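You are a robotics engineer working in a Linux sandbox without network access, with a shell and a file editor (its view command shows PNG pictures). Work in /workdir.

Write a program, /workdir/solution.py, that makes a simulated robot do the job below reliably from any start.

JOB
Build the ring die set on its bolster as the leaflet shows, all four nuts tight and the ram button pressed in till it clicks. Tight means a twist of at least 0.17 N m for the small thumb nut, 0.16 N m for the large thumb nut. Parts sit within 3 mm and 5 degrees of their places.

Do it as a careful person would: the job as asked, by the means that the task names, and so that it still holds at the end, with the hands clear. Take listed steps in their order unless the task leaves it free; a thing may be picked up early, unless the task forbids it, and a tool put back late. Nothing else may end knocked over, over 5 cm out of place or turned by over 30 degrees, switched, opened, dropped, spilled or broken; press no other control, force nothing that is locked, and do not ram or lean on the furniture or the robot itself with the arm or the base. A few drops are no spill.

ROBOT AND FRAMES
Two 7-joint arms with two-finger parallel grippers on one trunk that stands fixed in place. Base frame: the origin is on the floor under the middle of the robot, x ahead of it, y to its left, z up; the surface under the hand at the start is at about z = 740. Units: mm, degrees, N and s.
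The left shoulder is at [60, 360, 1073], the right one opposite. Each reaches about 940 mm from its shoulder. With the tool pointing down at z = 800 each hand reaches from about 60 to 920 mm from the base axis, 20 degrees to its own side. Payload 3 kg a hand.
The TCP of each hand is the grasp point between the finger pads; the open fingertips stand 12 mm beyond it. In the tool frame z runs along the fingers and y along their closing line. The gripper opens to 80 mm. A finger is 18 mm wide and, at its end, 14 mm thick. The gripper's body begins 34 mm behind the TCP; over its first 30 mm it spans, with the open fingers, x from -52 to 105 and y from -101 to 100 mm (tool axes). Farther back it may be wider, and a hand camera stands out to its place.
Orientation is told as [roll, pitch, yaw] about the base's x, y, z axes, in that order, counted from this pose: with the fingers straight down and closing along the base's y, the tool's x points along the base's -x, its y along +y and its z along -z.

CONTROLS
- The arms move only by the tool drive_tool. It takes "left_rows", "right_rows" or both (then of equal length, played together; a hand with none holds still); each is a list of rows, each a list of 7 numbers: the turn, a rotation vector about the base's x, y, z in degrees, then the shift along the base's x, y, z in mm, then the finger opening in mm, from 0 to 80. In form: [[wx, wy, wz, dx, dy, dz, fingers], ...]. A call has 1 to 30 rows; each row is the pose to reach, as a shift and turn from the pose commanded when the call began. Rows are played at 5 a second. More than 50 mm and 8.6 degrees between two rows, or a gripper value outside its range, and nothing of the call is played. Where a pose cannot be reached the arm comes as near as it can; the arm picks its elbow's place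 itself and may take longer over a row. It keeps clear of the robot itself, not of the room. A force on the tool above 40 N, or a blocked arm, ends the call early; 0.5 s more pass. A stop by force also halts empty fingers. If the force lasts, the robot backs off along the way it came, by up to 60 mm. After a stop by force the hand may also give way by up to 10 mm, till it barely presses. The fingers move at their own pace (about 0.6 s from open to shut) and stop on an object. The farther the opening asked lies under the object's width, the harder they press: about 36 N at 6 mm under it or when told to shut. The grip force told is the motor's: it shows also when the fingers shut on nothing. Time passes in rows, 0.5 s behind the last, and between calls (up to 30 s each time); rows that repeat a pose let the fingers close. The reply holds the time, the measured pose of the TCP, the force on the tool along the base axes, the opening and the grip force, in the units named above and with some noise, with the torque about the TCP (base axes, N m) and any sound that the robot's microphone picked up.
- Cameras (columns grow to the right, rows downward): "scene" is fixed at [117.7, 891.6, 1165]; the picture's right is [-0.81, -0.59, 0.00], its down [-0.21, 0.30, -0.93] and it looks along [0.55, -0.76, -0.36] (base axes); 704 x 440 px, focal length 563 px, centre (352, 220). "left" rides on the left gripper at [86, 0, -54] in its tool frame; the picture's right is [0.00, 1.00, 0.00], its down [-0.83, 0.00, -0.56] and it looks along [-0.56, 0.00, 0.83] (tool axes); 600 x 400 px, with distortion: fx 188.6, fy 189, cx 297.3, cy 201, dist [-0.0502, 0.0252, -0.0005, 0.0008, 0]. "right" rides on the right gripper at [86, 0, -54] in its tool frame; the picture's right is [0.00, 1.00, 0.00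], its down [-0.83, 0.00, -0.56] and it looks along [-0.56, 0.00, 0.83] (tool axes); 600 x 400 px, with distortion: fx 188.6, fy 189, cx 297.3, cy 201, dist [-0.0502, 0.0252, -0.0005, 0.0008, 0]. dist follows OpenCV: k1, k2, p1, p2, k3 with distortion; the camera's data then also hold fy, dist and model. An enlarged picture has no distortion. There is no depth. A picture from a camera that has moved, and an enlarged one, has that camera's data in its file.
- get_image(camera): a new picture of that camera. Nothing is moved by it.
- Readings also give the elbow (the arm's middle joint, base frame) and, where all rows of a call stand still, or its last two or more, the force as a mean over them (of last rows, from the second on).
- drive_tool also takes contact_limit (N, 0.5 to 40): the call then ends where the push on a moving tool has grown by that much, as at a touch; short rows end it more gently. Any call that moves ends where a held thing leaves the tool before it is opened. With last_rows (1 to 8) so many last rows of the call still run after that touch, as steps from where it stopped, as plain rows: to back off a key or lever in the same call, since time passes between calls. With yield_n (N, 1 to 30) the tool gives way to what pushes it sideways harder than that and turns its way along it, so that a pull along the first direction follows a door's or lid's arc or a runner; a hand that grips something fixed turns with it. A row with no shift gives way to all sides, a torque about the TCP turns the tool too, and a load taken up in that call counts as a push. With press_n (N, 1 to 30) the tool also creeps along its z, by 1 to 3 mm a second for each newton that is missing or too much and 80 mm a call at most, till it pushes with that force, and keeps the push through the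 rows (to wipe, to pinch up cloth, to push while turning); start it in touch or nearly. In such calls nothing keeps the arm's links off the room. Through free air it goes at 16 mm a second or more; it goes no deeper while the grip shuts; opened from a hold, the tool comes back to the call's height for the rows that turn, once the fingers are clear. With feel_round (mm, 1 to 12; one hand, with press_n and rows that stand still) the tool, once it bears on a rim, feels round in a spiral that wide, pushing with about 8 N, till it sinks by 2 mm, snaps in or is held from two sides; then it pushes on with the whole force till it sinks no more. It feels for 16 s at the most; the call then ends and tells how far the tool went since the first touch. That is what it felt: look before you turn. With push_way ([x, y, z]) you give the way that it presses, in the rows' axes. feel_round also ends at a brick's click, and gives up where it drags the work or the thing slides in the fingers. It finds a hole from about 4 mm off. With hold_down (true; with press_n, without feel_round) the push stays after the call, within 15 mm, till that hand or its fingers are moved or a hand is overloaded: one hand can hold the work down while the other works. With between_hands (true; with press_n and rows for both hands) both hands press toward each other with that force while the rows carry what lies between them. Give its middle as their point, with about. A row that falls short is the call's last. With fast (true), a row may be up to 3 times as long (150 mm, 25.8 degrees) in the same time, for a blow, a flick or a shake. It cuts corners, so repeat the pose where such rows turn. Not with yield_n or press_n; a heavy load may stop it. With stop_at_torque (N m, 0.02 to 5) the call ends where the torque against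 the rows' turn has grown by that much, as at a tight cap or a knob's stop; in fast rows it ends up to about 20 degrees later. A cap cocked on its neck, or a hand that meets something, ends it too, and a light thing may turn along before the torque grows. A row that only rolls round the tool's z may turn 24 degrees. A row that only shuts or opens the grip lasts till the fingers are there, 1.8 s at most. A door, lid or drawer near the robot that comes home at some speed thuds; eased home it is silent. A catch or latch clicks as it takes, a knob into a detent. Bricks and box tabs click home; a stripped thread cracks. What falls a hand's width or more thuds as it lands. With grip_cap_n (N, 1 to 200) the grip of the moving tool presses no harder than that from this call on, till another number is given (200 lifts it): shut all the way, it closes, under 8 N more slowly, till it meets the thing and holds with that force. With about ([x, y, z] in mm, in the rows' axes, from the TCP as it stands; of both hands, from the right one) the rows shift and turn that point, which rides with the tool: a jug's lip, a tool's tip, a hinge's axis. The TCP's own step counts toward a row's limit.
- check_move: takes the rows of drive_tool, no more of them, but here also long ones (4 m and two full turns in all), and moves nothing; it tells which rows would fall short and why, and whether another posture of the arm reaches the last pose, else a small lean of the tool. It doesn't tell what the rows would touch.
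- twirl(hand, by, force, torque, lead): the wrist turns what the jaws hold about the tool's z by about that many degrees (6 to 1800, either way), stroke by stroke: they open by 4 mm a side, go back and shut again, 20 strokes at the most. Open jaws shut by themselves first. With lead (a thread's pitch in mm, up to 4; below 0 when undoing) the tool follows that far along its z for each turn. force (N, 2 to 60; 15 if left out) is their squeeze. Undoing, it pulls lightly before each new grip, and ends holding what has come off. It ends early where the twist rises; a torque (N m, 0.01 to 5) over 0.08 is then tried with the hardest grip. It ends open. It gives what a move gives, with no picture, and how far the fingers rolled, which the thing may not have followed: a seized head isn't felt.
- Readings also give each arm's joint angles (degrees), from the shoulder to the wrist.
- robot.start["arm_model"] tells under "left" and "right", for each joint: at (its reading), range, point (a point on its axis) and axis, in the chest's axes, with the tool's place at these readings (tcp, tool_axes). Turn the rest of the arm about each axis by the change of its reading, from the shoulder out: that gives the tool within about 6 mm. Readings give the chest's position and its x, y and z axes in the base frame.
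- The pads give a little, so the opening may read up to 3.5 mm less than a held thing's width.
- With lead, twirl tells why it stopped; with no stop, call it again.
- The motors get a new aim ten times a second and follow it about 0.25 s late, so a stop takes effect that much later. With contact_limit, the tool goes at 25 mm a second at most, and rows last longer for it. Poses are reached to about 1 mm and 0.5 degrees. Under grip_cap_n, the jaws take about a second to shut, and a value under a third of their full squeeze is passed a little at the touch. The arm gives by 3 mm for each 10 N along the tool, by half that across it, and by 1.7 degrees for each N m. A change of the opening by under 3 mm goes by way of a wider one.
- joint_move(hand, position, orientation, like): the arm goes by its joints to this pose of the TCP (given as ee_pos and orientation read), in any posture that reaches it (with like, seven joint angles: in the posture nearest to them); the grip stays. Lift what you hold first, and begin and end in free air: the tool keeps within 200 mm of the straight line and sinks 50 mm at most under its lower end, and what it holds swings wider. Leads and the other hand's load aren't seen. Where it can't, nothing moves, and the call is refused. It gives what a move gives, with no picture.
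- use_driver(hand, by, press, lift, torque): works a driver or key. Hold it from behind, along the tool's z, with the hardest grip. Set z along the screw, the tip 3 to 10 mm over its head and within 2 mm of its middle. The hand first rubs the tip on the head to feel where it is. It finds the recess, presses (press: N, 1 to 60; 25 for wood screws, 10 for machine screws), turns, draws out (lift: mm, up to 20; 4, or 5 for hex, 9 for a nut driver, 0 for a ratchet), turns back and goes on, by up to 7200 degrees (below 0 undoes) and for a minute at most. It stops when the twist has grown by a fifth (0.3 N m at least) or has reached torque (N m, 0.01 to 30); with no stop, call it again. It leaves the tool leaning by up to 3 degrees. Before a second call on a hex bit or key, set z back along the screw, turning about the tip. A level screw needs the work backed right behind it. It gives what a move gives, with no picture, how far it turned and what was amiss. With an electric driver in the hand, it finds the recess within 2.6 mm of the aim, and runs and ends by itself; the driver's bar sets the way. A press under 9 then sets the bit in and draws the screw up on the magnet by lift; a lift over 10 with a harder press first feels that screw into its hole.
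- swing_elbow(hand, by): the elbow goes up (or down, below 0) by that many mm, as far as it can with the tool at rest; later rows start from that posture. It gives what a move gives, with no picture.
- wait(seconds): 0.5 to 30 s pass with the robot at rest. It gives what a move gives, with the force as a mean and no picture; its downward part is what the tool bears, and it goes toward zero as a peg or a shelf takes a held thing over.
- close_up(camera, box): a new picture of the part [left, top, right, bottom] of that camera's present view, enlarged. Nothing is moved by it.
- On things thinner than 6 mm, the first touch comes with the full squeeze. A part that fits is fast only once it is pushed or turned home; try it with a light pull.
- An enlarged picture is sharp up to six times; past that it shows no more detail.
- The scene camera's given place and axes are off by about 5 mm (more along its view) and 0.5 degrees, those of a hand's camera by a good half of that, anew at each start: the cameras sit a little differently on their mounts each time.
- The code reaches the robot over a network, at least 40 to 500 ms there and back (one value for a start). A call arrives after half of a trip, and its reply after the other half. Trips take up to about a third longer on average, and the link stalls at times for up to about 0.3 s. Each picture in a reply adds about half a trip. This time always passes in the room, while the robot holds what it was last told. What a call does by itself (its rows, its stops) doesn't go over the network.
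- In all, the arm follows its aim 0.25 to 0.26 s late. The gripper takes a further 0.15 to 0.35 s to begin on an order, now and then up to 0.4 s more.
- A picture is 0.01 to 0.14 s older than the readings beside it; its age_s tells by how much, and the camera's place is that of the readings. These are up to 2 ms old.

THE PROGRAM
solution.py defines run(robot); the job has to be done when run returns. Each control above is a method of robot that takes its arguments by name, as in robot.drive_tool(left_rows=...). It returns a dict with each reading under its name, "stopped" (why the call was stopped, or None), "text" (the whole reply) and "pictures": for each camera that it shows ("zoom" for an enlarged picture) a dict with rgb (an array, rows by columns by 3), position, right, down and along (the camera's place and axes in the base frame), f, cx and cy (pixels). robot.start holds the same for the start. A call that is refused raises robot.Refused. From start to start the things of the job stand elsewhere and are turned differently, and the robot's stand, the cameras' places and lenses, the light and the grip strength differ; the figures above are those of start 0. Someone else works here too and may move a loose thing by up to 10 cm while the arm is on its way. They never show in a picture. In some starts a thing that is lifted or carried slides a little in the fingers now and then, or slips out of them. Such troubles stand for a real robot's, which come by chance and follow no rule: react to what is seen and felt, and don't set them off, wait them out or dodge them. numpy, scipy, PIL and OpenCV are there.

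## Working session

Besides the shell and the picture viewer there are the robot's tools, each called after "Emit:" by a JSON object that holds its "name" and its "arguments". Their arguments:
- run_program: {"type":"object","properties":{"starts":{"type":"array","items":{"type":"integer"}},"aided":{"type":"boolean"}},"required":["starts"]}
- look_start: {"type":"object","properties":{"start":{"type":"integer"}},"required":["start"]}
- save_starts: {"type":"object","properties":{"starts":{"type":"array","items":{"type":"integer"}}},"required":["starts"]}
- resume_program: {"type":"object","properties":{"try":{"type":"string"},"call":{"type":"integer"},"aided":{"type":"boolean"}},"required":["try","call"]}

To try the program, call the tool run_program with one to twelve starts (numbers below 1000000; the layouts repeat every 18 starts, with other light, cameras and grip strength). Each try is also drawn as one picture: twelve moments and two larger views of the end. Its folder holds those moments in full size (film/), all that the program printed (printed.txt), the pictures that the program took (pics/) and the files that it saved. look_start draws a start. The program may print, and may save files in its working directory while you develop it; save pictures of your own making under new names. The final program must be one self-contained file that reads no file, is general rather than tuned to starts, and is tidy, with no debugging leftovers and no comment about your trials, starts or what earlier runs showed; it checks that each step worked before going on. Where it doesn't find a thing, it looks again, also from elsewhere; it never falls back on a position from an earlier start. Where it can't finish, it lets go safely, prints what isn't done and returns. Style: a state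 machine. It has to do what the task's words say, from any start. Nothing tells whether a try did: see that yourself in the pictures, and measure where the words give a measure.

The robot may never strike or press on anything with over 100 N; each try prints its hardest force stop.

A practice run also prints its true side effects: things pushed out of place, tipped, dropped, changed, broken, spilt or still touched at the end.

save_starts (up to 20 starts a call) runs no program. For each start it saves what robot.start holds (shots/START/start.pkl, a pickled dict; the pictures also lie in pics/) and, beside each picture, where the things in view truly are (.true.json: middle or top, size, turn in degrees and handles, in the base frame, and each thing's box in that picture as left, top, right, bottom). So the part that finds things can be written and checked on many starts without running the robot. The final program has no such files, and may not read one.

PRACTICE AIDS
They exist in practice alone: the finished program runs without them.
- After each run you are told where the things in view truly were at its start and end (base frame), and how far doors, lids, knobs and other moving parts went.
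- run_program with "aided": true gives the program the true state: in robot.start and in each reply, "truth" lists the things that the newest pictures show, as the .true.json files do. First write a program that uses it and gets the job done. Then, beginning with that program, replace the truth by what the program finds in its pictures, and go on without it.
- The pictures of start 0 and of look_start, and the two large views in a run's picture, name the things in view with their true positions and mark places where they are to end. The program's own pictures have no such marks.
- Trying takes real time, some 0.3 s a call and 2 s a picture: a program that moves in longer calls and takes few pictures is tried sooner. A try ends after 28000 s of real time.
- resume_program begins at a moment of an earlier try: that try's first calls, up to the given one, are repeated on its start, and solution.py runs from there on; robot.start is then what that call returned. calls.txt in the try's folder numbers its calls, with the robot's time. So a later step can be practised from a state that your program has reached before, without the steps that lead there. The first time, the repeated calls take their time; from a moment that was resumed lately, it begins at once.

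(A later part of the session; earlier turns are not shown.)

```bash
cd /workdir/dev; cat d_arm.py g_plan.py
```

```text
# ---------------------------------------------------------------- the arms

FINGERS_DOWN = np.diag([-1.0, 1.0, -1.0])
WIDE_OPEN = 80.0
SHUT = 0.0
SURVEY_LEVEL = 326.0


class Trouble(Exception):
    """The job cannot go on."""


class Slipped(Exception):
    """What a hand held has left its fingers."""


class FellShort(Exception):
    """A hand did not get to the pose given as the argument."""


def tool_pose(place, yaw=0.0, lean=(0, 0, 0)):
    """Pose of a tool that is turned by yaw and then leant by a rotation vector."""
    return Pose(place, turn(lean) @ turn(UP * yaw) @ FINGERS_DOWN)


def leant_tool(yaw, lean):
    """A tool at the origin that leans about its closing line; forward, which lifts the camera, is positive."""
    return tool_pose((0, 0, 0), yaw, turn(UP * yaw) @ Y * -lean)


def lean_of(tool):
    return unit(np.cross(-UP, tool.axis)) * angle_between(-UP, tool.axis)


def camera_pose(picture):
    axes = np.c_[picture["right"], picture["down"], picture["along"]]
    return Pose(picture["position"], Rotation.from_matrix(axes).as_matrix())


def row_poses(start, goal):
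    """The poses that lead from start to goal in steps that each fit into one row."""
    swing, shift = turn_vector(goal.R @ start.R.T), goal.p - start.p
    rolls = np.linalg.norm(np.cross(swing, start.axis)) < 0.01 and np.linalg.norm(shift) < 0.01
    count = int(max(np.linalg.norm(shift) / 49, np.linalg.norm(swing) / (23 if rolls else 8.4))) + 1
    return [start.turned(swing * n / count, start.p).shifted(shift * n / count) for n in range(1, count + 1)]


class Arm:
    """One arm with its gripper and camera.  Pose is where the tool reads to be, aim where it was sent."""

    def __init__(self, robot, side):
        self.robot, self.side = robot, side
        self.sign = 1 if side == "left" else -1
        self.shoulder = np.add(robot.start["chest position"], robot.start["arm_model"][side]["point"][0])
        self.home = tool_pose((660, 540 * self.sign, BENCH + SURVEY_LEVEL))
        self.heard = ""
        self.note(robot.start)
        self.easy_posture = self.joints
        self.aim, self.doubt, self.opening = self.pose, 1.0, WIDE_OPEN
        self.lens = robot.start["pictures"][side]
        self.mount = self.pose.inverse() @ camera_pose(self.lens)
        self.camera_bias, self.mount_error = np.zeros(3), Pose()

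    def note(self, reply):
        read = {key[len(self.side) + 1:]: value for key, value in reply.items() if key.startswith(self.side)}
        axes = Rotation.from_euler("xyz", read["orientation"], degrees=True).as_matrix()
        self.pose = Pose(read["ee_pos"], axes @ FINGERS_DOWN)
        self.force = np.array(read.get("mean force", read["ft_force"]))
        self.twist = read["moment"][2]
        self.gap = read["finger_gap"]
        self.joints = np.array(read["joint angles"])
        self.heard += str(reply.get("heard", ""))
        self.reply = reply  #D
        noted(self, reply)  #D

    # ---- reach

    def bearing(self, place):
        return heading(place - self.shoulder)

    def wrist_turn(self, tool):
        """How far the last joint stands from the middle of its range."""
        yaw = heading((turn(-lean_of(tool)) @ tool.R @ FINGERS_DOWN)[:, 0])
        return (yaw - self.bearing(tool.p) + 45 * self.sign + 180) % 360 - 180

    def yaw(self, tool):
        return self.wrist_turn(tool) + self.bearing(tool.p) - 45 * self.sign

    def wrist(self, tool):
        flange = tool.p - 207 * tool.axis
        outward = flange - self.shoulder
        return flange - 88 * unit(outward - (outward @ tool.axis) * tool.axis)

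    def stretch(self, tool):
        return np.linalg.norm(self.wrist(tool) - self.shoulder)

    def reaches(self, tool):
        return self.sign * tool.p[1] > -270 and 250 < self.stretch(tool) < 718 and abs(self.wrist_turn(tool)) < 142

    def confirms(self, tool):
        """Whether the robot agrees that a leaning or far pose can be reached from above."""
        if tool.tilt > 172 and self.stretch(tool) < 700:
            return True
        poses = self.line(self.aim, tool.shifted(45 * UP))[-29:] + [tool]
        text = self.robot.check_move(**{self.side + "_rows": [self.row(pose, self.opening) for pose in poses]})["text"]
        if "every row" not in text: log("unconfirmed", self.side, tool.p, "yaw", self.yaw(tool), "lean", lean_of(tool), len(poses), self.joints, text[:250])  #D
        return "every row is in reach" in text or "the other arm" in text

    @property
    def wound_up(self):
        """Whether the shoulder's joints have turned against each other so far that they cut the reach."""
        return np.abs(self.joints[[0, 2]]).max() > 90

    def is_at(self, tool, within):
        return np.linalg.norm(self.pose.p - tool.p) < within and turn_between(self.pose, tool) < within

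    # ---- moving

    def line(self, start, goal, step=45.0):
        """Poses that lead straight from start to goal, easing in and out."""
        first, last = (np.r_[t.p, self.yaw(t), lean_of(t)] for t in (start, goal))
        change = last - first
        rows = max(np.linalg.norm(change[:3]) / step, (abs(change[3]) + np.linalg.norm(change[4:])) / 8, 1)
        paces = np.ones(int(np.ceil(rows)) + (rows > 2))
        paces[[0, -1]] = 0.5
        between = first + np.outer(np.cumsum(paces) / paces.sum(), change)
        return [tool_pose(q[:3], q[3], q[4:]) for q in between]

    def route(self, *goals, step=45.0):
        return [pose for start, goal in zip((self.aim, *goals), goals) for pose in self.line(start, goal, step)]

    def row(self, pose, opening):
        return [float(v) for v in (*turn_vector(pose.R @ self.aim.R.T), *(pose.p - self.aim.p), opening)]

    def drive(self, poses, openings=None, **options):
        """Plays poses and finger openings as rows.  Returns why it was stopped, or None."""
        openings = np.broadcast_to(self.opening if openings is None else openings, len(poses))
        todo = list(zip(poses, np.minimum(openings, WIDE_OPEN)))
        while todo:
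            rows, last = [], self.aim
            while todo and len(rows) < 30 and np.linalg.norm(rows[-1][:3] if rows else 0) < 150:
                pose, self.opening = todo[0]
                steps = row_poses(last, pose)
                if len(steps) == 1:
                    del todo[0]
                last = steps[0]
                rows.append(self.row(last, self.opening))
            reply = self.robot.drive_tool(**{self.side + "_rows": rows}, **options)
            self.note(reply)
            if reply["stopped"]:
                self.lose_track()
                if "left the tool" in reply["stopped"]:
                    raise Slipped
                return reply["stopped"]
            self.aim = last
            self.keep_track()
        return None

    def lose_track(self):
        self.aim, self.doubt = self.pose, 2.0

    def keep_track(self):
        """The readings scatter about the commanded pose; in free air they refine what is known of it."""
        miss = self.pose.p - self.aim.p
        if np.linalg.norm(self.force[:2]) > 4 or not -9 < self.force[2] < 4:
            return
        if np.linalg.norm(miss) > 5:
            self.lose_track()
            return
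        share = self.doubt / (self.doubt + 1)
        self.aim = self.aim.turned(share * turn_vector(self.pose.R @ self.aim.R.T), self.aim.p).shifted(share * miss)
        self.doubt = self.doubt * (1 - share) + 0.005

    def go(self, *goals, opening=None, step=45.0, **options):
        return self.drive(self.route(*goals, step=step) + [goals[-1]], opening, **options)

    def unwind(self):
        """Goes back to an easy posture, with the tool at home."""
        with suppress(self.robot.Refused):
            self.note(self.robot.joint_move(hand=self.side, position=self.home.p.tolist(), orientation=[0, 0, 0],
                                            like=self.easy_posture.tolist()))
            self.lose_track()
        log("UNWOUND", self.side, self.joints, self.pose.p, self.reply["text"][:150])  #D

    def rise(self, height, step=20.0):
        return self.go(self.aim.shifted(height * UP), step=step)

    def set_fingers(self, opening):
        self.drive([self.aim] * 3, opening)

    def press(self, force, rows=3, **options):
        """Pushes along the fingers, where the tool stands."""
        self.drive([self.aim] * rows, press_n=force, **options)
        self.lose_track()

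    # ---- looking

    def picture(self, box):
        reply = self.robot.close_up(camera=self.side, box=[int(round(v)) for v in box])
        return View(reply["pictures"]["zoom"], self)

    def look(self, points):
        """An enlarged picture that takes in the points."""
        local = (self.pose @ self.mount).inverse()(points)
        ray = local[:, :2] / np.maximum(local[:, 2:], 20)
        ray *= 1 + self.lens["dist"][0] * np.minimum((ray ** 2).sum(1, keepdims=True), 1) / 2
        pixels = ray * self.lens["f"] + (self.lens["cx"], self.lens["cy"])
        whole = np.array(self.lens["rgb"].shape[1::-1])
        half = whole * np.clip(np.max((np.ptp(pixels, axis=0) + 12) / whole), 1 / 6, 1) / 2
        middle = np.clip((pixels.min(0) + pixels.max(0)) / 2, half, whole - half)
        return self.picture([*(middle - half), *(middle + half)])

    def facing(self, target, distance, yaw, lean):
        """Tool pose whose camera sees the target from that distance."""
        tool = leant_tool(yaw, lean)
        return tool.shifted(target - (tool @ self.mount)(distance * unit(np.array([0, -0.15, 1]))))


# ---------------------------------------------------------------- room for the hand

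PALM = 34.0
FINGERTIP = 12.0
HALF_FINGER = 9.0
HAND = Shape([(0, 0, 32, -100, -62), (0, 0, 46, -160, -100), (0, 0, 55, -290, -160)],
             [(0, 0, 19, 101, -46, -PALM), (0, 0, 23, 101, -100, -46), (0, 0, 26, 45, -100, -55),
              (0, 0, 34, 101, -150, -100), (-41, 0, 11, 18, -79, -43), (42, 0, 13, 6, -100, -77),
              (67, 0, 13, 6, -90, -64), (93, 0, 17, 14, -81, -47)])
# The middle of the palm is left out: it comes close to the pin that a part is threaded on.
HAND_POINTS = np.array([p for p in HAND.surface(5) if np.linalg.norm(p - (0, 0, -PALM)) > 21])
FINGER_POINTS = Shape(boxes=[(0, 7, 9.5, 7, -PALM, FINGERTIP)]).surface(3.5)
FINGER_POINTS[:, 1] *= np.interp(FINGER_POINTS[:, 2], (-22, FINGERTIP), (26.4 / 14, 1))
WRIST_POINTS = Shape([(0, 0, 60, -60, 60)]).surface(15)
AMPLE = 25.0
HOVER = 60.0
CARRY_STEP = 18.0
MARGINS = 18, 8, 2      # of clearance on the way, the first that can be kept


@dataclass(eq=False)
class Reach:
    """A pose that an arm might take.  Hold is the pose of the part in the tool's frame."""
    cost: float
    arm: Arm
    tool: Pose
    opening: float
    hold: Pose = None


def finger_shape(opening):
    return Shape(boxes=[(0, side * (opening / 2 + thick / 2), 10.5, thick / 2, z0, z1) for side in (1, -1)
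                        for thick, z0, z1 in ((19, -2, FINGERTIP + 0.5), (26, -PALM, -2))])


def clearance(points, things):
    """Least distance from the points to the things; anything over AMPLE counts as AMPLE."""
    least, low, high = AMPLE, points.min(0) - AMPLE, points.max(0) + AMPLE
    for thing in things:
        first, last = thing.bounds()
        if (first < high).all() and (last > low).all():
            near = points[((points > first - AMPLE) & (points < last + AMPLE)).all(1)]
            least = thing.distance(near).min(initial=least)
    return least


def room(arm, tool, opening, things):
    """Clearance of the fingers and of the rest of the hand."""
    finger = FINGER_POINTS + Y * opening / 2
    wrist = arm.wrist(tool)
    forearm = [WRIST_POINTS + wrist + reach * unit(arm.shoulder - wrist) for reach in (0, 120, 240)]
    body = np.vstack([tool(HAND_POINTS), *forearm])
    return (clearance(tool(np.vstack([finger, finger * (1, -1, 1)])), things),
            min(clearance(body, things), body[:, 2].min() - BENCH))


def ranked(reaches, things):
    """Yields those that are clear of the things, as is the way up, the best by cost and clearance first."""
    queue = sorted((reach.cost, n, False, reach) for n, reach in enumerate(reaches))
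    while queue:
        cost, n, measured, reach = heapq.heappop(queue)
        if measured:
            yield replace(reach, cost=cost)
            continue
        fingers = body = AMPLE
        for rise in (0, 40, 80):
            fingers, body = np.minimum((fingers, body), room(reach.arm, reach.tool.shifted(rise * UP), reach.opening, things))
            if fingers < 1 or body < 2:
                break
        else:
            cramp = 0.1 * max(0, 12 - fingers) ** 2 + 0.1 * max(0, 18 - body) ** 2
            heapq.heappush(queue, (cost + cramp, n, True, reach))


def within_reach(arm, tools, opening, hold=None, cost=0.0, rise=HOVER):
    """Reaches for those of the tool poses that the arm can come down to, dearer where they strain it."""
    for tool in tools:
        if arm.reaches(tool) and arm.reaches(tool.shifted(rise * UP)):
            strain = (0.01 * abs(arm.yaw(tool) - arm.yaw(arm.aim)) + 0.1 * max(0, abs(arm.wrist_turn(tool)) - 120)
                      + 0.5 * max(0, arm.stretch(tool) - 700))
            yield Reach(cost + strain, arm, tool, opening, hold)


def spun(tool, about, step):
    """The tool pose turned all the way round the upright through a point."""
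    return [tool.turned(UP * yaw, about) for yaw in np.arange(0, 360, step)]


def plan_route(arm, goal, opening, things, load, lowest):
    """Poses along a clear way to the goal, or None.  Load: points of what is held, in the tool's frame."""
    hanging = np.vstack([FINGER_POINTS, HAND_POINTS, load])

    def clear_by(tool):
        own = min(room(arm, tool, opening, things))
        return min(own, clearance(tool(load), things)) if len(load) else own

    def via(tool, level, pull=0):
        short = BENCH + level - tool(hanging)[:, 2].min()
        return tool.shifted(UP * max(0.0, short) - pull * unit((tool.p - arm.shoulder) * (1, 1, 0)))

    def apart(tool, other):
        return np.linalg.norm((tool.p - other.p)[:2]) + turn_between(tool, other)

    def in_reach(tool):
        return 250 < arm.stretch(tool) < max(720, arm.stretch(start) + 1)

    def free(tool, margin):
        needed = min([margin] + [have + max(0, apart(tool, end) - 5) / 3 for end, have in ends])
        return in_reach(tool) and clear_by(tool) >= needed

    def sag(tool):
        most = min(tool(hanging)[:, 2].min() - BENCH - lowest, tool.p[2] - min(start.p[2], goal.p[2]))
        lower = (tool.shifted(-drop * UP) for drop in np.arange(12, most + 1, 12))
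        return 12 * len(list(itertools.takewhile(lambda low: in_reach(low) and clear_by(low) >= MARGINS[0], lower)))

    def carried_low(vias):
        """The way through the via points, nowhere higher than need be."""
        track = vias[:1] + [tool for pair in itertools.pairwise(vias) for tool in arm.line(*pair, CARRY_STEP)]
        sags, steps = np.array([sag(tool) for tool in track], float), np.arange(len(track))
        sags[[0, -1]] = np.minimum(sags[[0, -1]], (vias[0].p[2] - start.p[2], vias[-1].p[2] - goal.p[2]))
        sags = (sags + 0.8 * CARRY_STEP * np.abs(steps - steps[:, None])).min(1)
        track = [tool.shifted(-drop * UP) for tool, drop in zip(track, sags)]
        return arm.line(start, track[0], CARRY_STEP) + track[1:] + arm.line(track[-1], goal, CARRY_STEP)

    start = arm.aim
    ends = [(tool, clear_by(tool) - 1.5) for tool in (start, goal)]
    ways = sorted(itertools.product(range(lowest, 400, 40), (0, 80, 160)), key=sum)
    for margin, (level, pull) in itertools.product(MARGINS, [(0, 0)] * int(apart(start, goal) < 20) + ways):
        pulled = [via(tool, level, pull) for tool in (start, goal) if pull and arm.stretch(tool) > 560]
        vias, goals = [via(start, level), *pulled, via(goal, level)], [start]
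        for tool in (*vias, goal):
            if np.linalg.norm(tool.p - goals[-1].p) > 1 or tool is goal:
                goals.append(tool)
        if all(free(tool, margin) for tool in arm.route(*goals[1:], step=15)):
            return carried_low(vias) if len(load) else arm.route(*goals[1:])
    return None


# ---------------------------------------------------------------- ways to hold a part

# For each lean of the tool: the way up in its frame, and the lowest level that keeps the hand off the bench.
LEANS = np.arange(-60, 66)
LEANT_UP = np.array([leant_tool(0, lean).R[2] for lean in LEANS])
LEANT_LOWEST = np.maximum(5 - (LEANT_UP @ HAND_POINTS.T).min(1), 0.5 - (LEANT_UP @ FINGER_POINTS.T).min(1))


def overhang(tool, direction):
    """How far the fingertips stand out from the grasp point in a direction."""
    return FINGERTIP * (tool.axis @ direction) + HALF_FINGER * abs(tool.R[:, 0] @ direction)


def grasp_pose(part, yaw, lean=0.0, shift=0.0):
    """Tool pose on a part that rests any way up.  The fingers' closing line is level, or lies in a plate."""
    shape, pose, tool = part.shape, part.pose, leant_tool(yaw, lean)
    if shape.boxes and part.lying:
        flat = standing(*pose.p[:2], pose.level, heading(pose.R[:, 0]))
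        return pose @ flat.inverse() @ grasp_pose(replace(part, pose=flat), yaw, lean, shift)
    if abs(tool.R[:, 1] @ pose.axis) > 0.5:
        height = shape.height / 2
    elif pose.tilt > 120:
        height = np.mean(max(shape.cylinders, key=lambda cylinder: cylinder[2])[3:])
    else:
        height = part.kind.grip_floor + overhang(tool, -pose.axis)
    place = pose(height * UP) - turn(UP * yaw) @ X * shift
    place[2] = max(place[2], pose(shape.skin)[:, 2].min() + 1.5 + overhang(tool, -UP))
    return tool.shifted(place)


def held_width(shape, hold):
    """The width that the fingers close on."""
    points = hold(shape.skin)
    between = (np.abs(points[:, 0]) < HALF_FINGER) & (points[:, 2] < FINGERTIP)
    return 2 * np.abs(points[between, 1]).max(initial=0)


def grasps(arms, part, tool):
    """The reaches for a grasp and for its likes round the part.  Arms: what each arm costs."""
    hold = tool.inverse() @ part.pose
    width = held_width(part.shape, hold)
    if part.pose.tilt > 1 and not part.shape.boxes:
        width = max(width, 2 * part.shape.radius)
    step = 360 if part.lying else 180 if part.shape.boxes else 7.5
    if width + 10 < WIDE_OPEN:
        tools = spun(tool, part.pose.p, step)
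        for arm, cost in arms.items():
            yield from within_reach(arm, tools, width + 10, hold, cost)


def upright_grasp(part):
    """The grasp with which a standing part goes into its seat."""
    return grasp_pose(part, heading(part.pose.R[:, 0]), shift=part.kind.grip_shift)


def moving_grasps(arms, part):
    """The reaches with which a part can be moved elsewhere, the cheaper the nearer it gets to standing."""
    kind, shape = part.kind, part.shape
    rolled = part.lying and not shape.boxes
    if rolled:
        ways = list(itertools.product((0, 180), range(-48, 49, 8)))
        ways += [(90, 0), (270, 0)] * int(abs(part.pose.tilt - 90) < 10)
    else:
        ways = list(itertools.product((0, 180) if part.lying else [0], (0, 36, -36, 54, -54) if shape.boxes else [0]))
    ends = [part, part.reversed()] if rolled and kind.reversible else [part]
    for end, (quarter, shift), lean in itertools.product(ends, ways, range(-60, 61, 5)):
        tool = grasp_pose(end, heading(end.pose.axis if rolled else end.pose.R[:, 0]) + quarter, lean, shift)
        hold = tool.inverse() @ end.pose
        if rolled and shift and not 0 < hold.inverse().p[2] < shape.height:
            continue
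        if tool(HAND_POINTS)[:, 2].min() > BENCH + 2 and HAND.distance(hold(shape.skin)).min() > 2:
            cost = righting(kind, hold)[0] + 0.1 * abs(lean) + 0.1 * abs(shift)
            yield from grasps(dict.fromkeys(arms, cost), end, tool)


def righting(kind, hold):
    """(cost, tool, tilt at rest) of the best way to put a held part down at the origin so that it stands."""
    levels = -(LEANT_UP @ hold(kind.shape.skin).T).min(1)
    tilts = np.degrees(np.arccos(np.clip(LEANT_UP @ hold.axis, -1, 1))).round().astype(int)
    rests = ndimage.maximum_filter1d(kind.shape.settles, 9)[tilts]
    drops = np.maximum(0, LEANT_LOWEST - levels)
    costs = rests / 2 + 0.3 * np.abs(tilts - rests) + 2 * drops + 0.05 * np.abs(LEANS)
    n = np.argmin(costs)
    tool = kind.shape.grounded(leant_tool(0, LEANS[n]).R @ hold.R) @ hold.inverse()
    return costs[n], tool.shifted(drops[n] * UP), rests[n]


def presses(arm, part):
    """The reaches in which the shut fingertips touch the top of a part, upright or leaning."""
    skin = part.pose(part.shape.skin)
    top = skin[skin[:, 2] > skin[:, 2].max() - 1]
    tips = [(x, y, FINGERTIP) for x in (-HALF_FINGER, HALF_FINGER) for y in (-14, 14)]
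    leans = [(0, 0), *itertools.product((15, 25, 35, 50), range(-150, 181, 30))]
    for (lean, aside), yaw in itertools.product(leans, range(0, 360, 15)):
        bearing = arm.bearing(part.middle)
        tool = tool_pose((0, 0, 0), bearing + yaw, turn(UP * (bearing + aside)) @ Y * -lean)
        corners = tool(tips)
        touch = corners[corners[:, 2] < corners[:, 2].min() + 0.5].mean(0)
        place = top.mean(0) - 0.5 * np.std(top[:, :2], 0).min() * unit(tool.axis * (1, 1, 0))
        yield from within_reach(arm, [tool.shifted(place - touch)], SHUT, cost=0.2 * lean + 0.01 * abs(aside))


def slide_path(press, part, arms, things):
    """Shifts that lead a part, clear of the things, to where it is easy to grip or else has most room."""
    skin = part.pose(part.shape.skin)
    upper = skin[skin[:, 2] > skin[:, 2].min() + 5]
    low = skin - UP * (skin[:, 2].min() - BENCH)
    least_gap = min(4.0, clearance(upper, things)) - 0.5
    least_room = min(3.0, *room(press.arm, press.tool, SHUT, things))
    paths, visited, roomiest = deque([[np.zeros(3)]]), {(0, 0, 0)}, (-np.inf, None)
    while paths and len(paths[0]) < 20:
        path = paths.popleft()
        if part.pose.tilt < 1:
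            there = replace(part, pose=part.pose.shifted(path[-1]))
            pick = next(ranked(grasps(dict.fromkeys(arms, 0), there, upright_grasp(there)), things), None)
            if pick and pick.cost < 8:
                return path
        elif roomiest[0] >= AMPLE:
            break
        if len(path) > 1:
            roomiest = max(roomiest, (clearance(low + path[-1], things), path), key=lambda entry: entry[0])
        for step in sorted(itertools.product((0, -15, 15), (0, -15, 15), [0]), key=np.linalg.norm):
            shift = path[-1] + step
            if tuple(shift) not in visited:
                visited.add(tuple(shift))
                tool = press.tool.shifted(shift)
                if (clearance(upper + shift, things) > least_gap and press.arm.reaches(tool)
                        and min(room(press.arm, tool, SHUT, things)) >= least_room):
                    paths.append(path + [shift])
    return roomiest[1]
```

```bash
cd /workdir/dev; sed -n 1,330p h_job.py
```

```text
# ---------------------------------------------------------------- the job

class State(Enum):
    SURVEY = auto()     # find the bolster, the leaflet and the parts
    CHOOSE = auto()     # take up the leaflet's next step
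    SEARCH = auto()     # look for parts that are not where they were
    LOCATE = auto()     # go above the part and look at it
    SLIDE = auto()      # draw a part out of a place where it cannot be gripped
    GRASP = auto()      # grip and lift it
    SET_DOWN = auto()   # stand it on a free spot, to grip it anew
    CARRY = auto()      # bring it above its seat and see how it sits in the fingers
    INSERT = auto()     # lower it into its seat
    TIGHTEN = auto()    # run a nut down and measure its twist
    RELEASE = auto()    # let go and rise
    CHECK = auto()      # look whether it is in its seat
    RETAKE = auto()     # grip it again where it hangs on its pin
    PRESS = auto()      # press the button in
    GIVE_UP = auto()    # let go safely
    FINISH = auto()     # take the hands away
    DONE = auto()


SURVEY_BOX = (150, 30, 450, 230)
NEAR, WIDE = 65.0, 200.0    # radii of the searches round a place
MOST_TRIES = 60             # of searching, approaching, carrying and checking, for one part
MOST_SURVEYS = 3            # of the whole bench, for one part
DETOUR = 15.0               # cost of putting a part down on the way
TIGHT = 0.175               # N m, enough for either nut
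FIRM_ARC = 38               # degrees, more than from one flat of a nut's knurl to the next


class Job:
    def __init__(self, robot):
        self.robot = robot
        self.left, self.right = self.arms = Arm(robot, "left"), Arm(robot, "right")
        self.bolster = self.free_area = None
        self.fixtures, self.loose, self.built = [], [], []
        self.todo = [(kind, at) for kind in LEAFLET_ORDER for at in kind.seats]
        self.arm = self.right
        self.part = self.pick = self.hold = self.hold_seen = None
        self.direct = self.fastened = False
        self.searches, self.missed = [], []
        self.tries = self.surveys = 0

    def run(self):
        state = State.SURVEY
        while state is not State.DONE:
            try:
                self.count_try(state)
                state = getattr(self, state.name.lower() + "_state")()
            except Slipped:
                state = self.after_slip()
            except FellShort as shortfall:
                self.missed += shortfall.args
                self.tries += 3
            except (Trouble, self.robot.Refused) as trouble:
                print("Cannot go on:", trouble)
                log("TROUBLE", state, trouble)  #D
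                state = State.GIVE_UP

    def count_try(self, state):
        self.tries += state in (State.SEARCH, State.LOCATE, State.CARRY, State.CHECK)
        if self.tries > MOST_TRIES and state not in (State.GIVE_UP, State.FINISH):
            raise Trouble(f"too many tries at the {self.kind.name}")

    def after_slip(self):
        print(f"The {self.kind.name} slipped out of the fingers.")
        log("SLIP", self.kind.name, self.arm.pose.p, self.arm.pose.level)  #D
        self.hold = None
        self.search_round(self.arm.pose.p)
        return State.CHECK if np.linalg.norm((self.arm.pose.p - self.seat.p)[:2]) < 50 else State.CHOOSE

    # ---- what is where

    @property
    def kind(self):
        return self.todo[0][0]

    @property
    def seat(self):
        kind, at = self.todo[0]
        return self.bolster @ Pose((*at, kind.level), turn(UP * kind.yaw))

    def things(self, but=None):
        return [thing for thing in self.fixtures + self.built + self.loose if thing is not but]

    def lacking(self):
        return Counter([HOLDER] + [kind for kind, _ in self.todo]) - Counter(thing.kind for thing in self.loose)

    def has_heard(self, *sounds):
        """Whether one of the sounds has come since the part was lowered into its seat."""
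        return any(sound in arm.heard for sound in sounds for arm in self.arms)

    def search_round(self, place):
        self.searches = [(np.r_[place[:2], BENCH + 10], radius) for radius in (NEAR, WIDE)]

    def lose_sight_of(self, part):
        self.loose.remove(part)
        self.search_round(part.middle)
        return State.CHOOSE

    # ---- moving and looking

    def move(self, arm, goal, opening=None):
        """Takes a tool to the goal, with the other arm out of the way."""
        for other in self.arms:
            if other is not arm and np.linalg.norm(other.aim.p - other.home.p) > 20:
                self.travel(other, other.home)
        for _ in range(2):
            if arm.wound_up:
                self.travel(arm, arm.home)
                arm.unwind()
            self.travel(arm, goal, opening)
            if not arm.wound_up or self.hold is not None:
                break

    def travel(self, arm, goal, opening=None):
        """Goes by a clear way; if something stops the hand, once more by a higher one."""
        held = self.hold is not None and arm is self.arm
        load = self.hold(self.kind.shape.skin) if held else np.zeros((0, 3))
        for lowest in (62, 200):
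            poses = plan_route(arm, goal, max(arm.gap, opening or 0), self.things(), load, lowest)
            if poses and not arm.drive(poses + [goal], opening):
                log("at", arm.side, arm.pose.p, arm.joints)  #D
                if not arm.is_at(goal, 7):
                    log("SHORT", arm.pose.p - goal.p, turn_between(arm.pose, goal), arm.joints)  #D
                    raise FellShort(goal)
                return
            log("TRAVEL", poses and arm.reply["text"][:400])  #D
        raise Trouble(f"no clear way for the {arm.side} hand")

    def survey_views(self):
        """Pictures of the whole bench, each time from a different direction."""
        yaw = (0, 30, -30)[self.surveys % 3]
        self.surveys += 1
        views = []
        for arm in self.arms:
            for x, lean, order in ((440, 0, 1), (590, 0, -1), (760, 6, 1)):
                for y in (500, 300, 100)[::order]:
                    tool = tool_pose((x, y * arm.sign, BENCH + SURVEY_LEVEL), yaw, -lean * Y)
                    if arm.reaches(tool):
                        self.move(arm, tool, WIDE_OPEN)
                        views.append(arm.picture(SURVEY_BOX))
        return views

    def bolster_views(self, arm):
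        middle = self.bolster((0, 0, 50))
        views = []
        for distance, yaw, lean in ((330, 0, 0), (250, 65, 0), (300, 35, 20), (300, -35, 20), (250, -65, 0)):
            tools = (arm.facing(middle, distance, arm.bearing(middle) + yaw, lean + more) for more in (0, 10, 20))
            if tool := next(filter(arm.reaches, tools), None):
                self.move(arm, tool)
                views.append(arm.look(self.bolster(BOLSTER.surface(30))))
        return views

    def view_of(self, points, distance, earlier):
        """A picture of the points from a direction unlike those of the earlier views, or None."""
        middle, things, choices = points.mean(0), self.things(), []
        for arm, far, lean, yaw in itertools.product(self.arms, (0, 70), (0, 15, 30, 45), range(0, 360, 20)):
            tool = arm.facing(middle, distance + far, yaw, lean)
            if arm.reaches(tool):
                eye = tool(arm.mount.p)
                alike = sum(max(0, 45 - angle_between(eye - middle, view.camera.p - middle)) for view in earlier)
                hidden = sum(thing.hides(eye, middle[None])[0] for thing in things if thing.tall)
                cost = 0.15 * lean + far / 15 + 4 * (arm is not self.arm) + 0.4 * alike + 20 * hidden
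                choices += within_reach(arm, [tool], WIDE_OPEN, cost=cost, rise=0)
        if not (choice := self.best(choices)):
            return None
        self.arm = choice.arm
        self.move(self.arm, choice.tool, WIDE_OPEN)
        return self.arm.look(points)

    def look_at(self, part):
        around = circle_points(*part.middle[:2], part.shape.radius + 25, part.middle[2], 10)[0]
        return self.arm.look(np.vstack([around, part.pose(part.shape.skin) + 10 * UP]))

    def seen_in_hand(self, expected):
        """The held part's pose in the tool's frame as the camera sees it, or None."""
        points = (self.arm.pose @ expected)(self.kind.shape.skin)
        view = self.arm.look(np.vstack([points + 6 * UP, points - 22 * UP]))
        keep("in hand", self, view)  #D
        return find_in_hand(view, self.kind.shape, expected, self.things(but=self.part))

    # ---- planning

    def choices(self, reaches, but=None, tries=25):
        """The reaches that are clear and that the robot can take, best first.  Those like a failed one come last."""
        def failures(tool):
            return sum(np.linalg.norm((tool.p - other.p)[:2]) < 15 and turn_between(tool, other) < 20
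                       for other in self.missed)

        clear = ranked((replace(reach, cost=reach.cost + 20 * failures(reach.tool)) for reach in reaches),
                       self.things(but))
        return (reach for reach in itertools.islice(clear, tries) if reach.arm.confirms(reach.tool))

    def best(self, reaches, but=None, tries=25):
        return next(self.choices(reaches, but, tries), None)

    def release_pose(self, hold):
        """Where the part is let go: in its seat, or as low as the palm can come down over the pin."""
        lowest = self.kind.entry + 3.5 - PALM - hold.inverse().p[2] if self.kind.shape.cylinders else 0
        return self.seat.shifted(UP * max(0.0, lowest - self.kind.level))

    def best_setting(self, arm, hold):
        """The reach that brings the part, held as given, to where it is let go, or None."""
        shape, place = self.kind.shape, self.release_pose(hold)
        tools = spun(place @ hold.inverse(), place.p, 180 if shape.boxes else 5)
        return self.best(within_reach(arm, tools, held_width(shape, hold) + 6, hold, rise=self.rise_over(place)))

    def rise_over(self, place):
        return self.kind.entry + 10 - place.level

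    def placers(self):
        """The arms that can bring the part to its seat, with what each costs more than the best."""
        seated = Thing(self.kind.shape, self.seat, self.kind)
        hold = upright_grasp(seated).inverse() @ seated.pose
        costs = {arm: setting.cost + 2 * (arm is not self.arm)
                 for arm in self.arms if (setting := self.best_setting(arm, hold))}
        if not costs:
            raise Trouble(f"the seat of the {self.kind.name} cannot be reached")
        return {arm: cost - min(costs.values()) for arm, cost in costs.items()}

    def plan_pick(self):
        """Chooses a grasp that serves for the seat or, failing that, one to stand the part elsewhere."""
        part = self.part
        self.pick = self.best(grasps(self.placers(), part, upright_grasp(part)), part) if part.pose.tilt < 1 else None
        self.direct = self.pick is not None
        if not self.direct or self.pick.cost > DETOUR:
            other = self.best(moving_grasps(self.arms, part), part)
            if other and (not self.direct or other.cost + DETOUR < self.pick.cost):
                self.pick, self.direct = other, False

    def free_spot(self):
        """The reach that puts the held part down where there is room to take it up again."""
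        arm, shape, things, placers = self.arm, self.kind.shape, self.things(), self.placers()
        _, tool, rest = righting(self.kind, self.hold)
        spots = np.array(list(itertools.product(*(np.arange(*span, 20) for span in self.free_area.T), [BENCH + 5])))
        free = np.min([thing.distance(spots) for thing in things], 0) - shape.radius
        stretch = np.linalg.norm((spots - arm.shoulder)[:, :2], axis=1)
        costs = (np.linalg.norm(spots - arm.aim.p, axis=1) / 40 + (np.abs(stretch - 500) / 60) ** 2
                 - np.minimum(free, 100) / 4)
        for spot in [spots[n] * (1, 1, 0) for n in np.argsort(costs) if free[n] > 5]:
            standing_there = Thing(shape, standing(*spot[:2]), self.kind)
            if not rest and not any(grasps(placers, standing_there, upright_grasp(standing_there))):
                continue
            tools = spun(tool.shifted(spot), spot, 15)
            choice = self.best(within_reach(arm, tools, held_width(shape, self.hold) + 10, self.hold), tries=6)
            if choice:
                return choice
        raise Trouble(f"no free spot for the {self.kind.name}")

    # ---- states: finding

    def survey_state(self):
        views = self.survey_views()
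        self.bolster, support = find_bolster(views)
        if support < 0.3:
            if self.surveys == MOST_SURVEYS:
                raise Trouble("the bolster is not to be seen")
            return State.SURVEY
        self.fixtures = [Thing(BOLSTER, self.bolster)]
        close = self.bolster_views(self.right)
        self.move(self.left, tool_pose(self.bolster((-150, 0, SURVEY_LEVEL)), 0, -30 * Y))
        ahead = self.left.picture((75, 0, 525, 300))
        close += self.bolster_views(self.left)
        self.arm = self.left
        self.bolster = calibrate(close, BOLSTER, self.bolster)
        self.fixtures = [Thing(BOLSTER, self.bolster)]
        leaflet, support = find_leaflet(views + [ahead], self.bolster)
        if support > SEEN:
            self.fixtures += [Thing(LEAFLET, leaflet), Thing(LEAFLET_FOOT, leaflet @ LEAFLET_STAND.inverse())]
        self.loose = find_parts(Grid(views, *WORK_AREA, 1.6), self.lacking(), self.fixtures)
        log("bolster", self.bolster.p, "leaflet", leaflet.p, support, "found", len(self.loose), min(t.score for t in self.loose))  #D
        places = np.array([thing.pose.p[:2] for thing in self.fixtures[:1] + self.loose])
        self.free_area = np.array([places.min(0), places.max(0)])
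        return State.CHOOSE

    def choose_state(self):
        if not self.todo:
            return State.FINISH
        candidates = [thing for thing in self.loose if thing.kind is self.kind]
        if not candidates or (self.searches and self.lacking()):
            return State.SEARCH
        self.searches = []
        self.part = min(candidates, key=lambda thing: np.linalg.norm(thing.pose.p - self.seat.p))
        log("==", self.kind.name, self.part.pose.p[:2], "tilt", self.part.pose.tilt, "t", self.arm.reply["time"])  #D
        return State.LOCATE

    def search_state(self):
        """What a wide search turns up only counts once a near one has borne it out."""
        if self.searches:
            place, radius = self.searches.pop(0)
            rim, views = circle_points(*place[:2], radius, place[2], 20)[0], []
            if radius == NEAR:
                tops = [thing.top for thing in self.things() if thing.shape.boxes and thing.distance(rim).min() < 90]
                rim = np.vstack([rim, rim + UP * min(130, max(tops, default=0) + 20)])
            for _ in range(2 if radius == NEAR else 3):
                views += filter(None, [self.view_of(rim, 90 + 1.2 * radius, views)])
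            if not views:
                return State.CHOOSE
            grid = Grid(views, place[:2] - radius - 30, place[:2] + radius + 30, 0.8 if radius == NEAR else 1.4)
            for view in views: keep("search", self, view)  #D
        elif self.surveys < MOST_SURVEYS:
            place, radius = self.bolster.p, np.inf
            grid = Grid(self.survey_views(), *WORK_AREA, 1.6)
        else:
            raise Trouble(f"the {self.kind.name} is not to be seen")
        for thing in [thing for thing in self.loose if np.linalg.norm(thing.middle - place) < radius]:
            if has_gone(grid.views, thing, self.things(but=thing)):
                log("GONE", thing.kind.name, thing.pose.p)  #D
                self.loose.remove(thing)
        wanted = self.lacking()
        if radius == NEAR:
            found = find_parts(grid, wanted, self.things(), True, True, SURE if self.missed else SEEN)
            self.loose += [replace(thing, views=grid.views) for thing in found]
        else:
            found = find_parts(grid, wanted + wanted + wanted, self.things(), True, False, HINTED)
            self.searches[:0] = [(thing.middle, NEAR) for thing in found]
        log("SEARCH", place[:2], radius, len(grid.views), [k.name for k in wanted], *[x for t in found for x in (t.kind.name, t.middle, t.pose.tilt, t.score)])  #D
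        return State.CHOOSE

    # ---- states: taking

    def locate_state(self):
        self.plan_pick()
        if not self.pick:
            return State.SLIDE
        part, pick = self.part, self.pick
```

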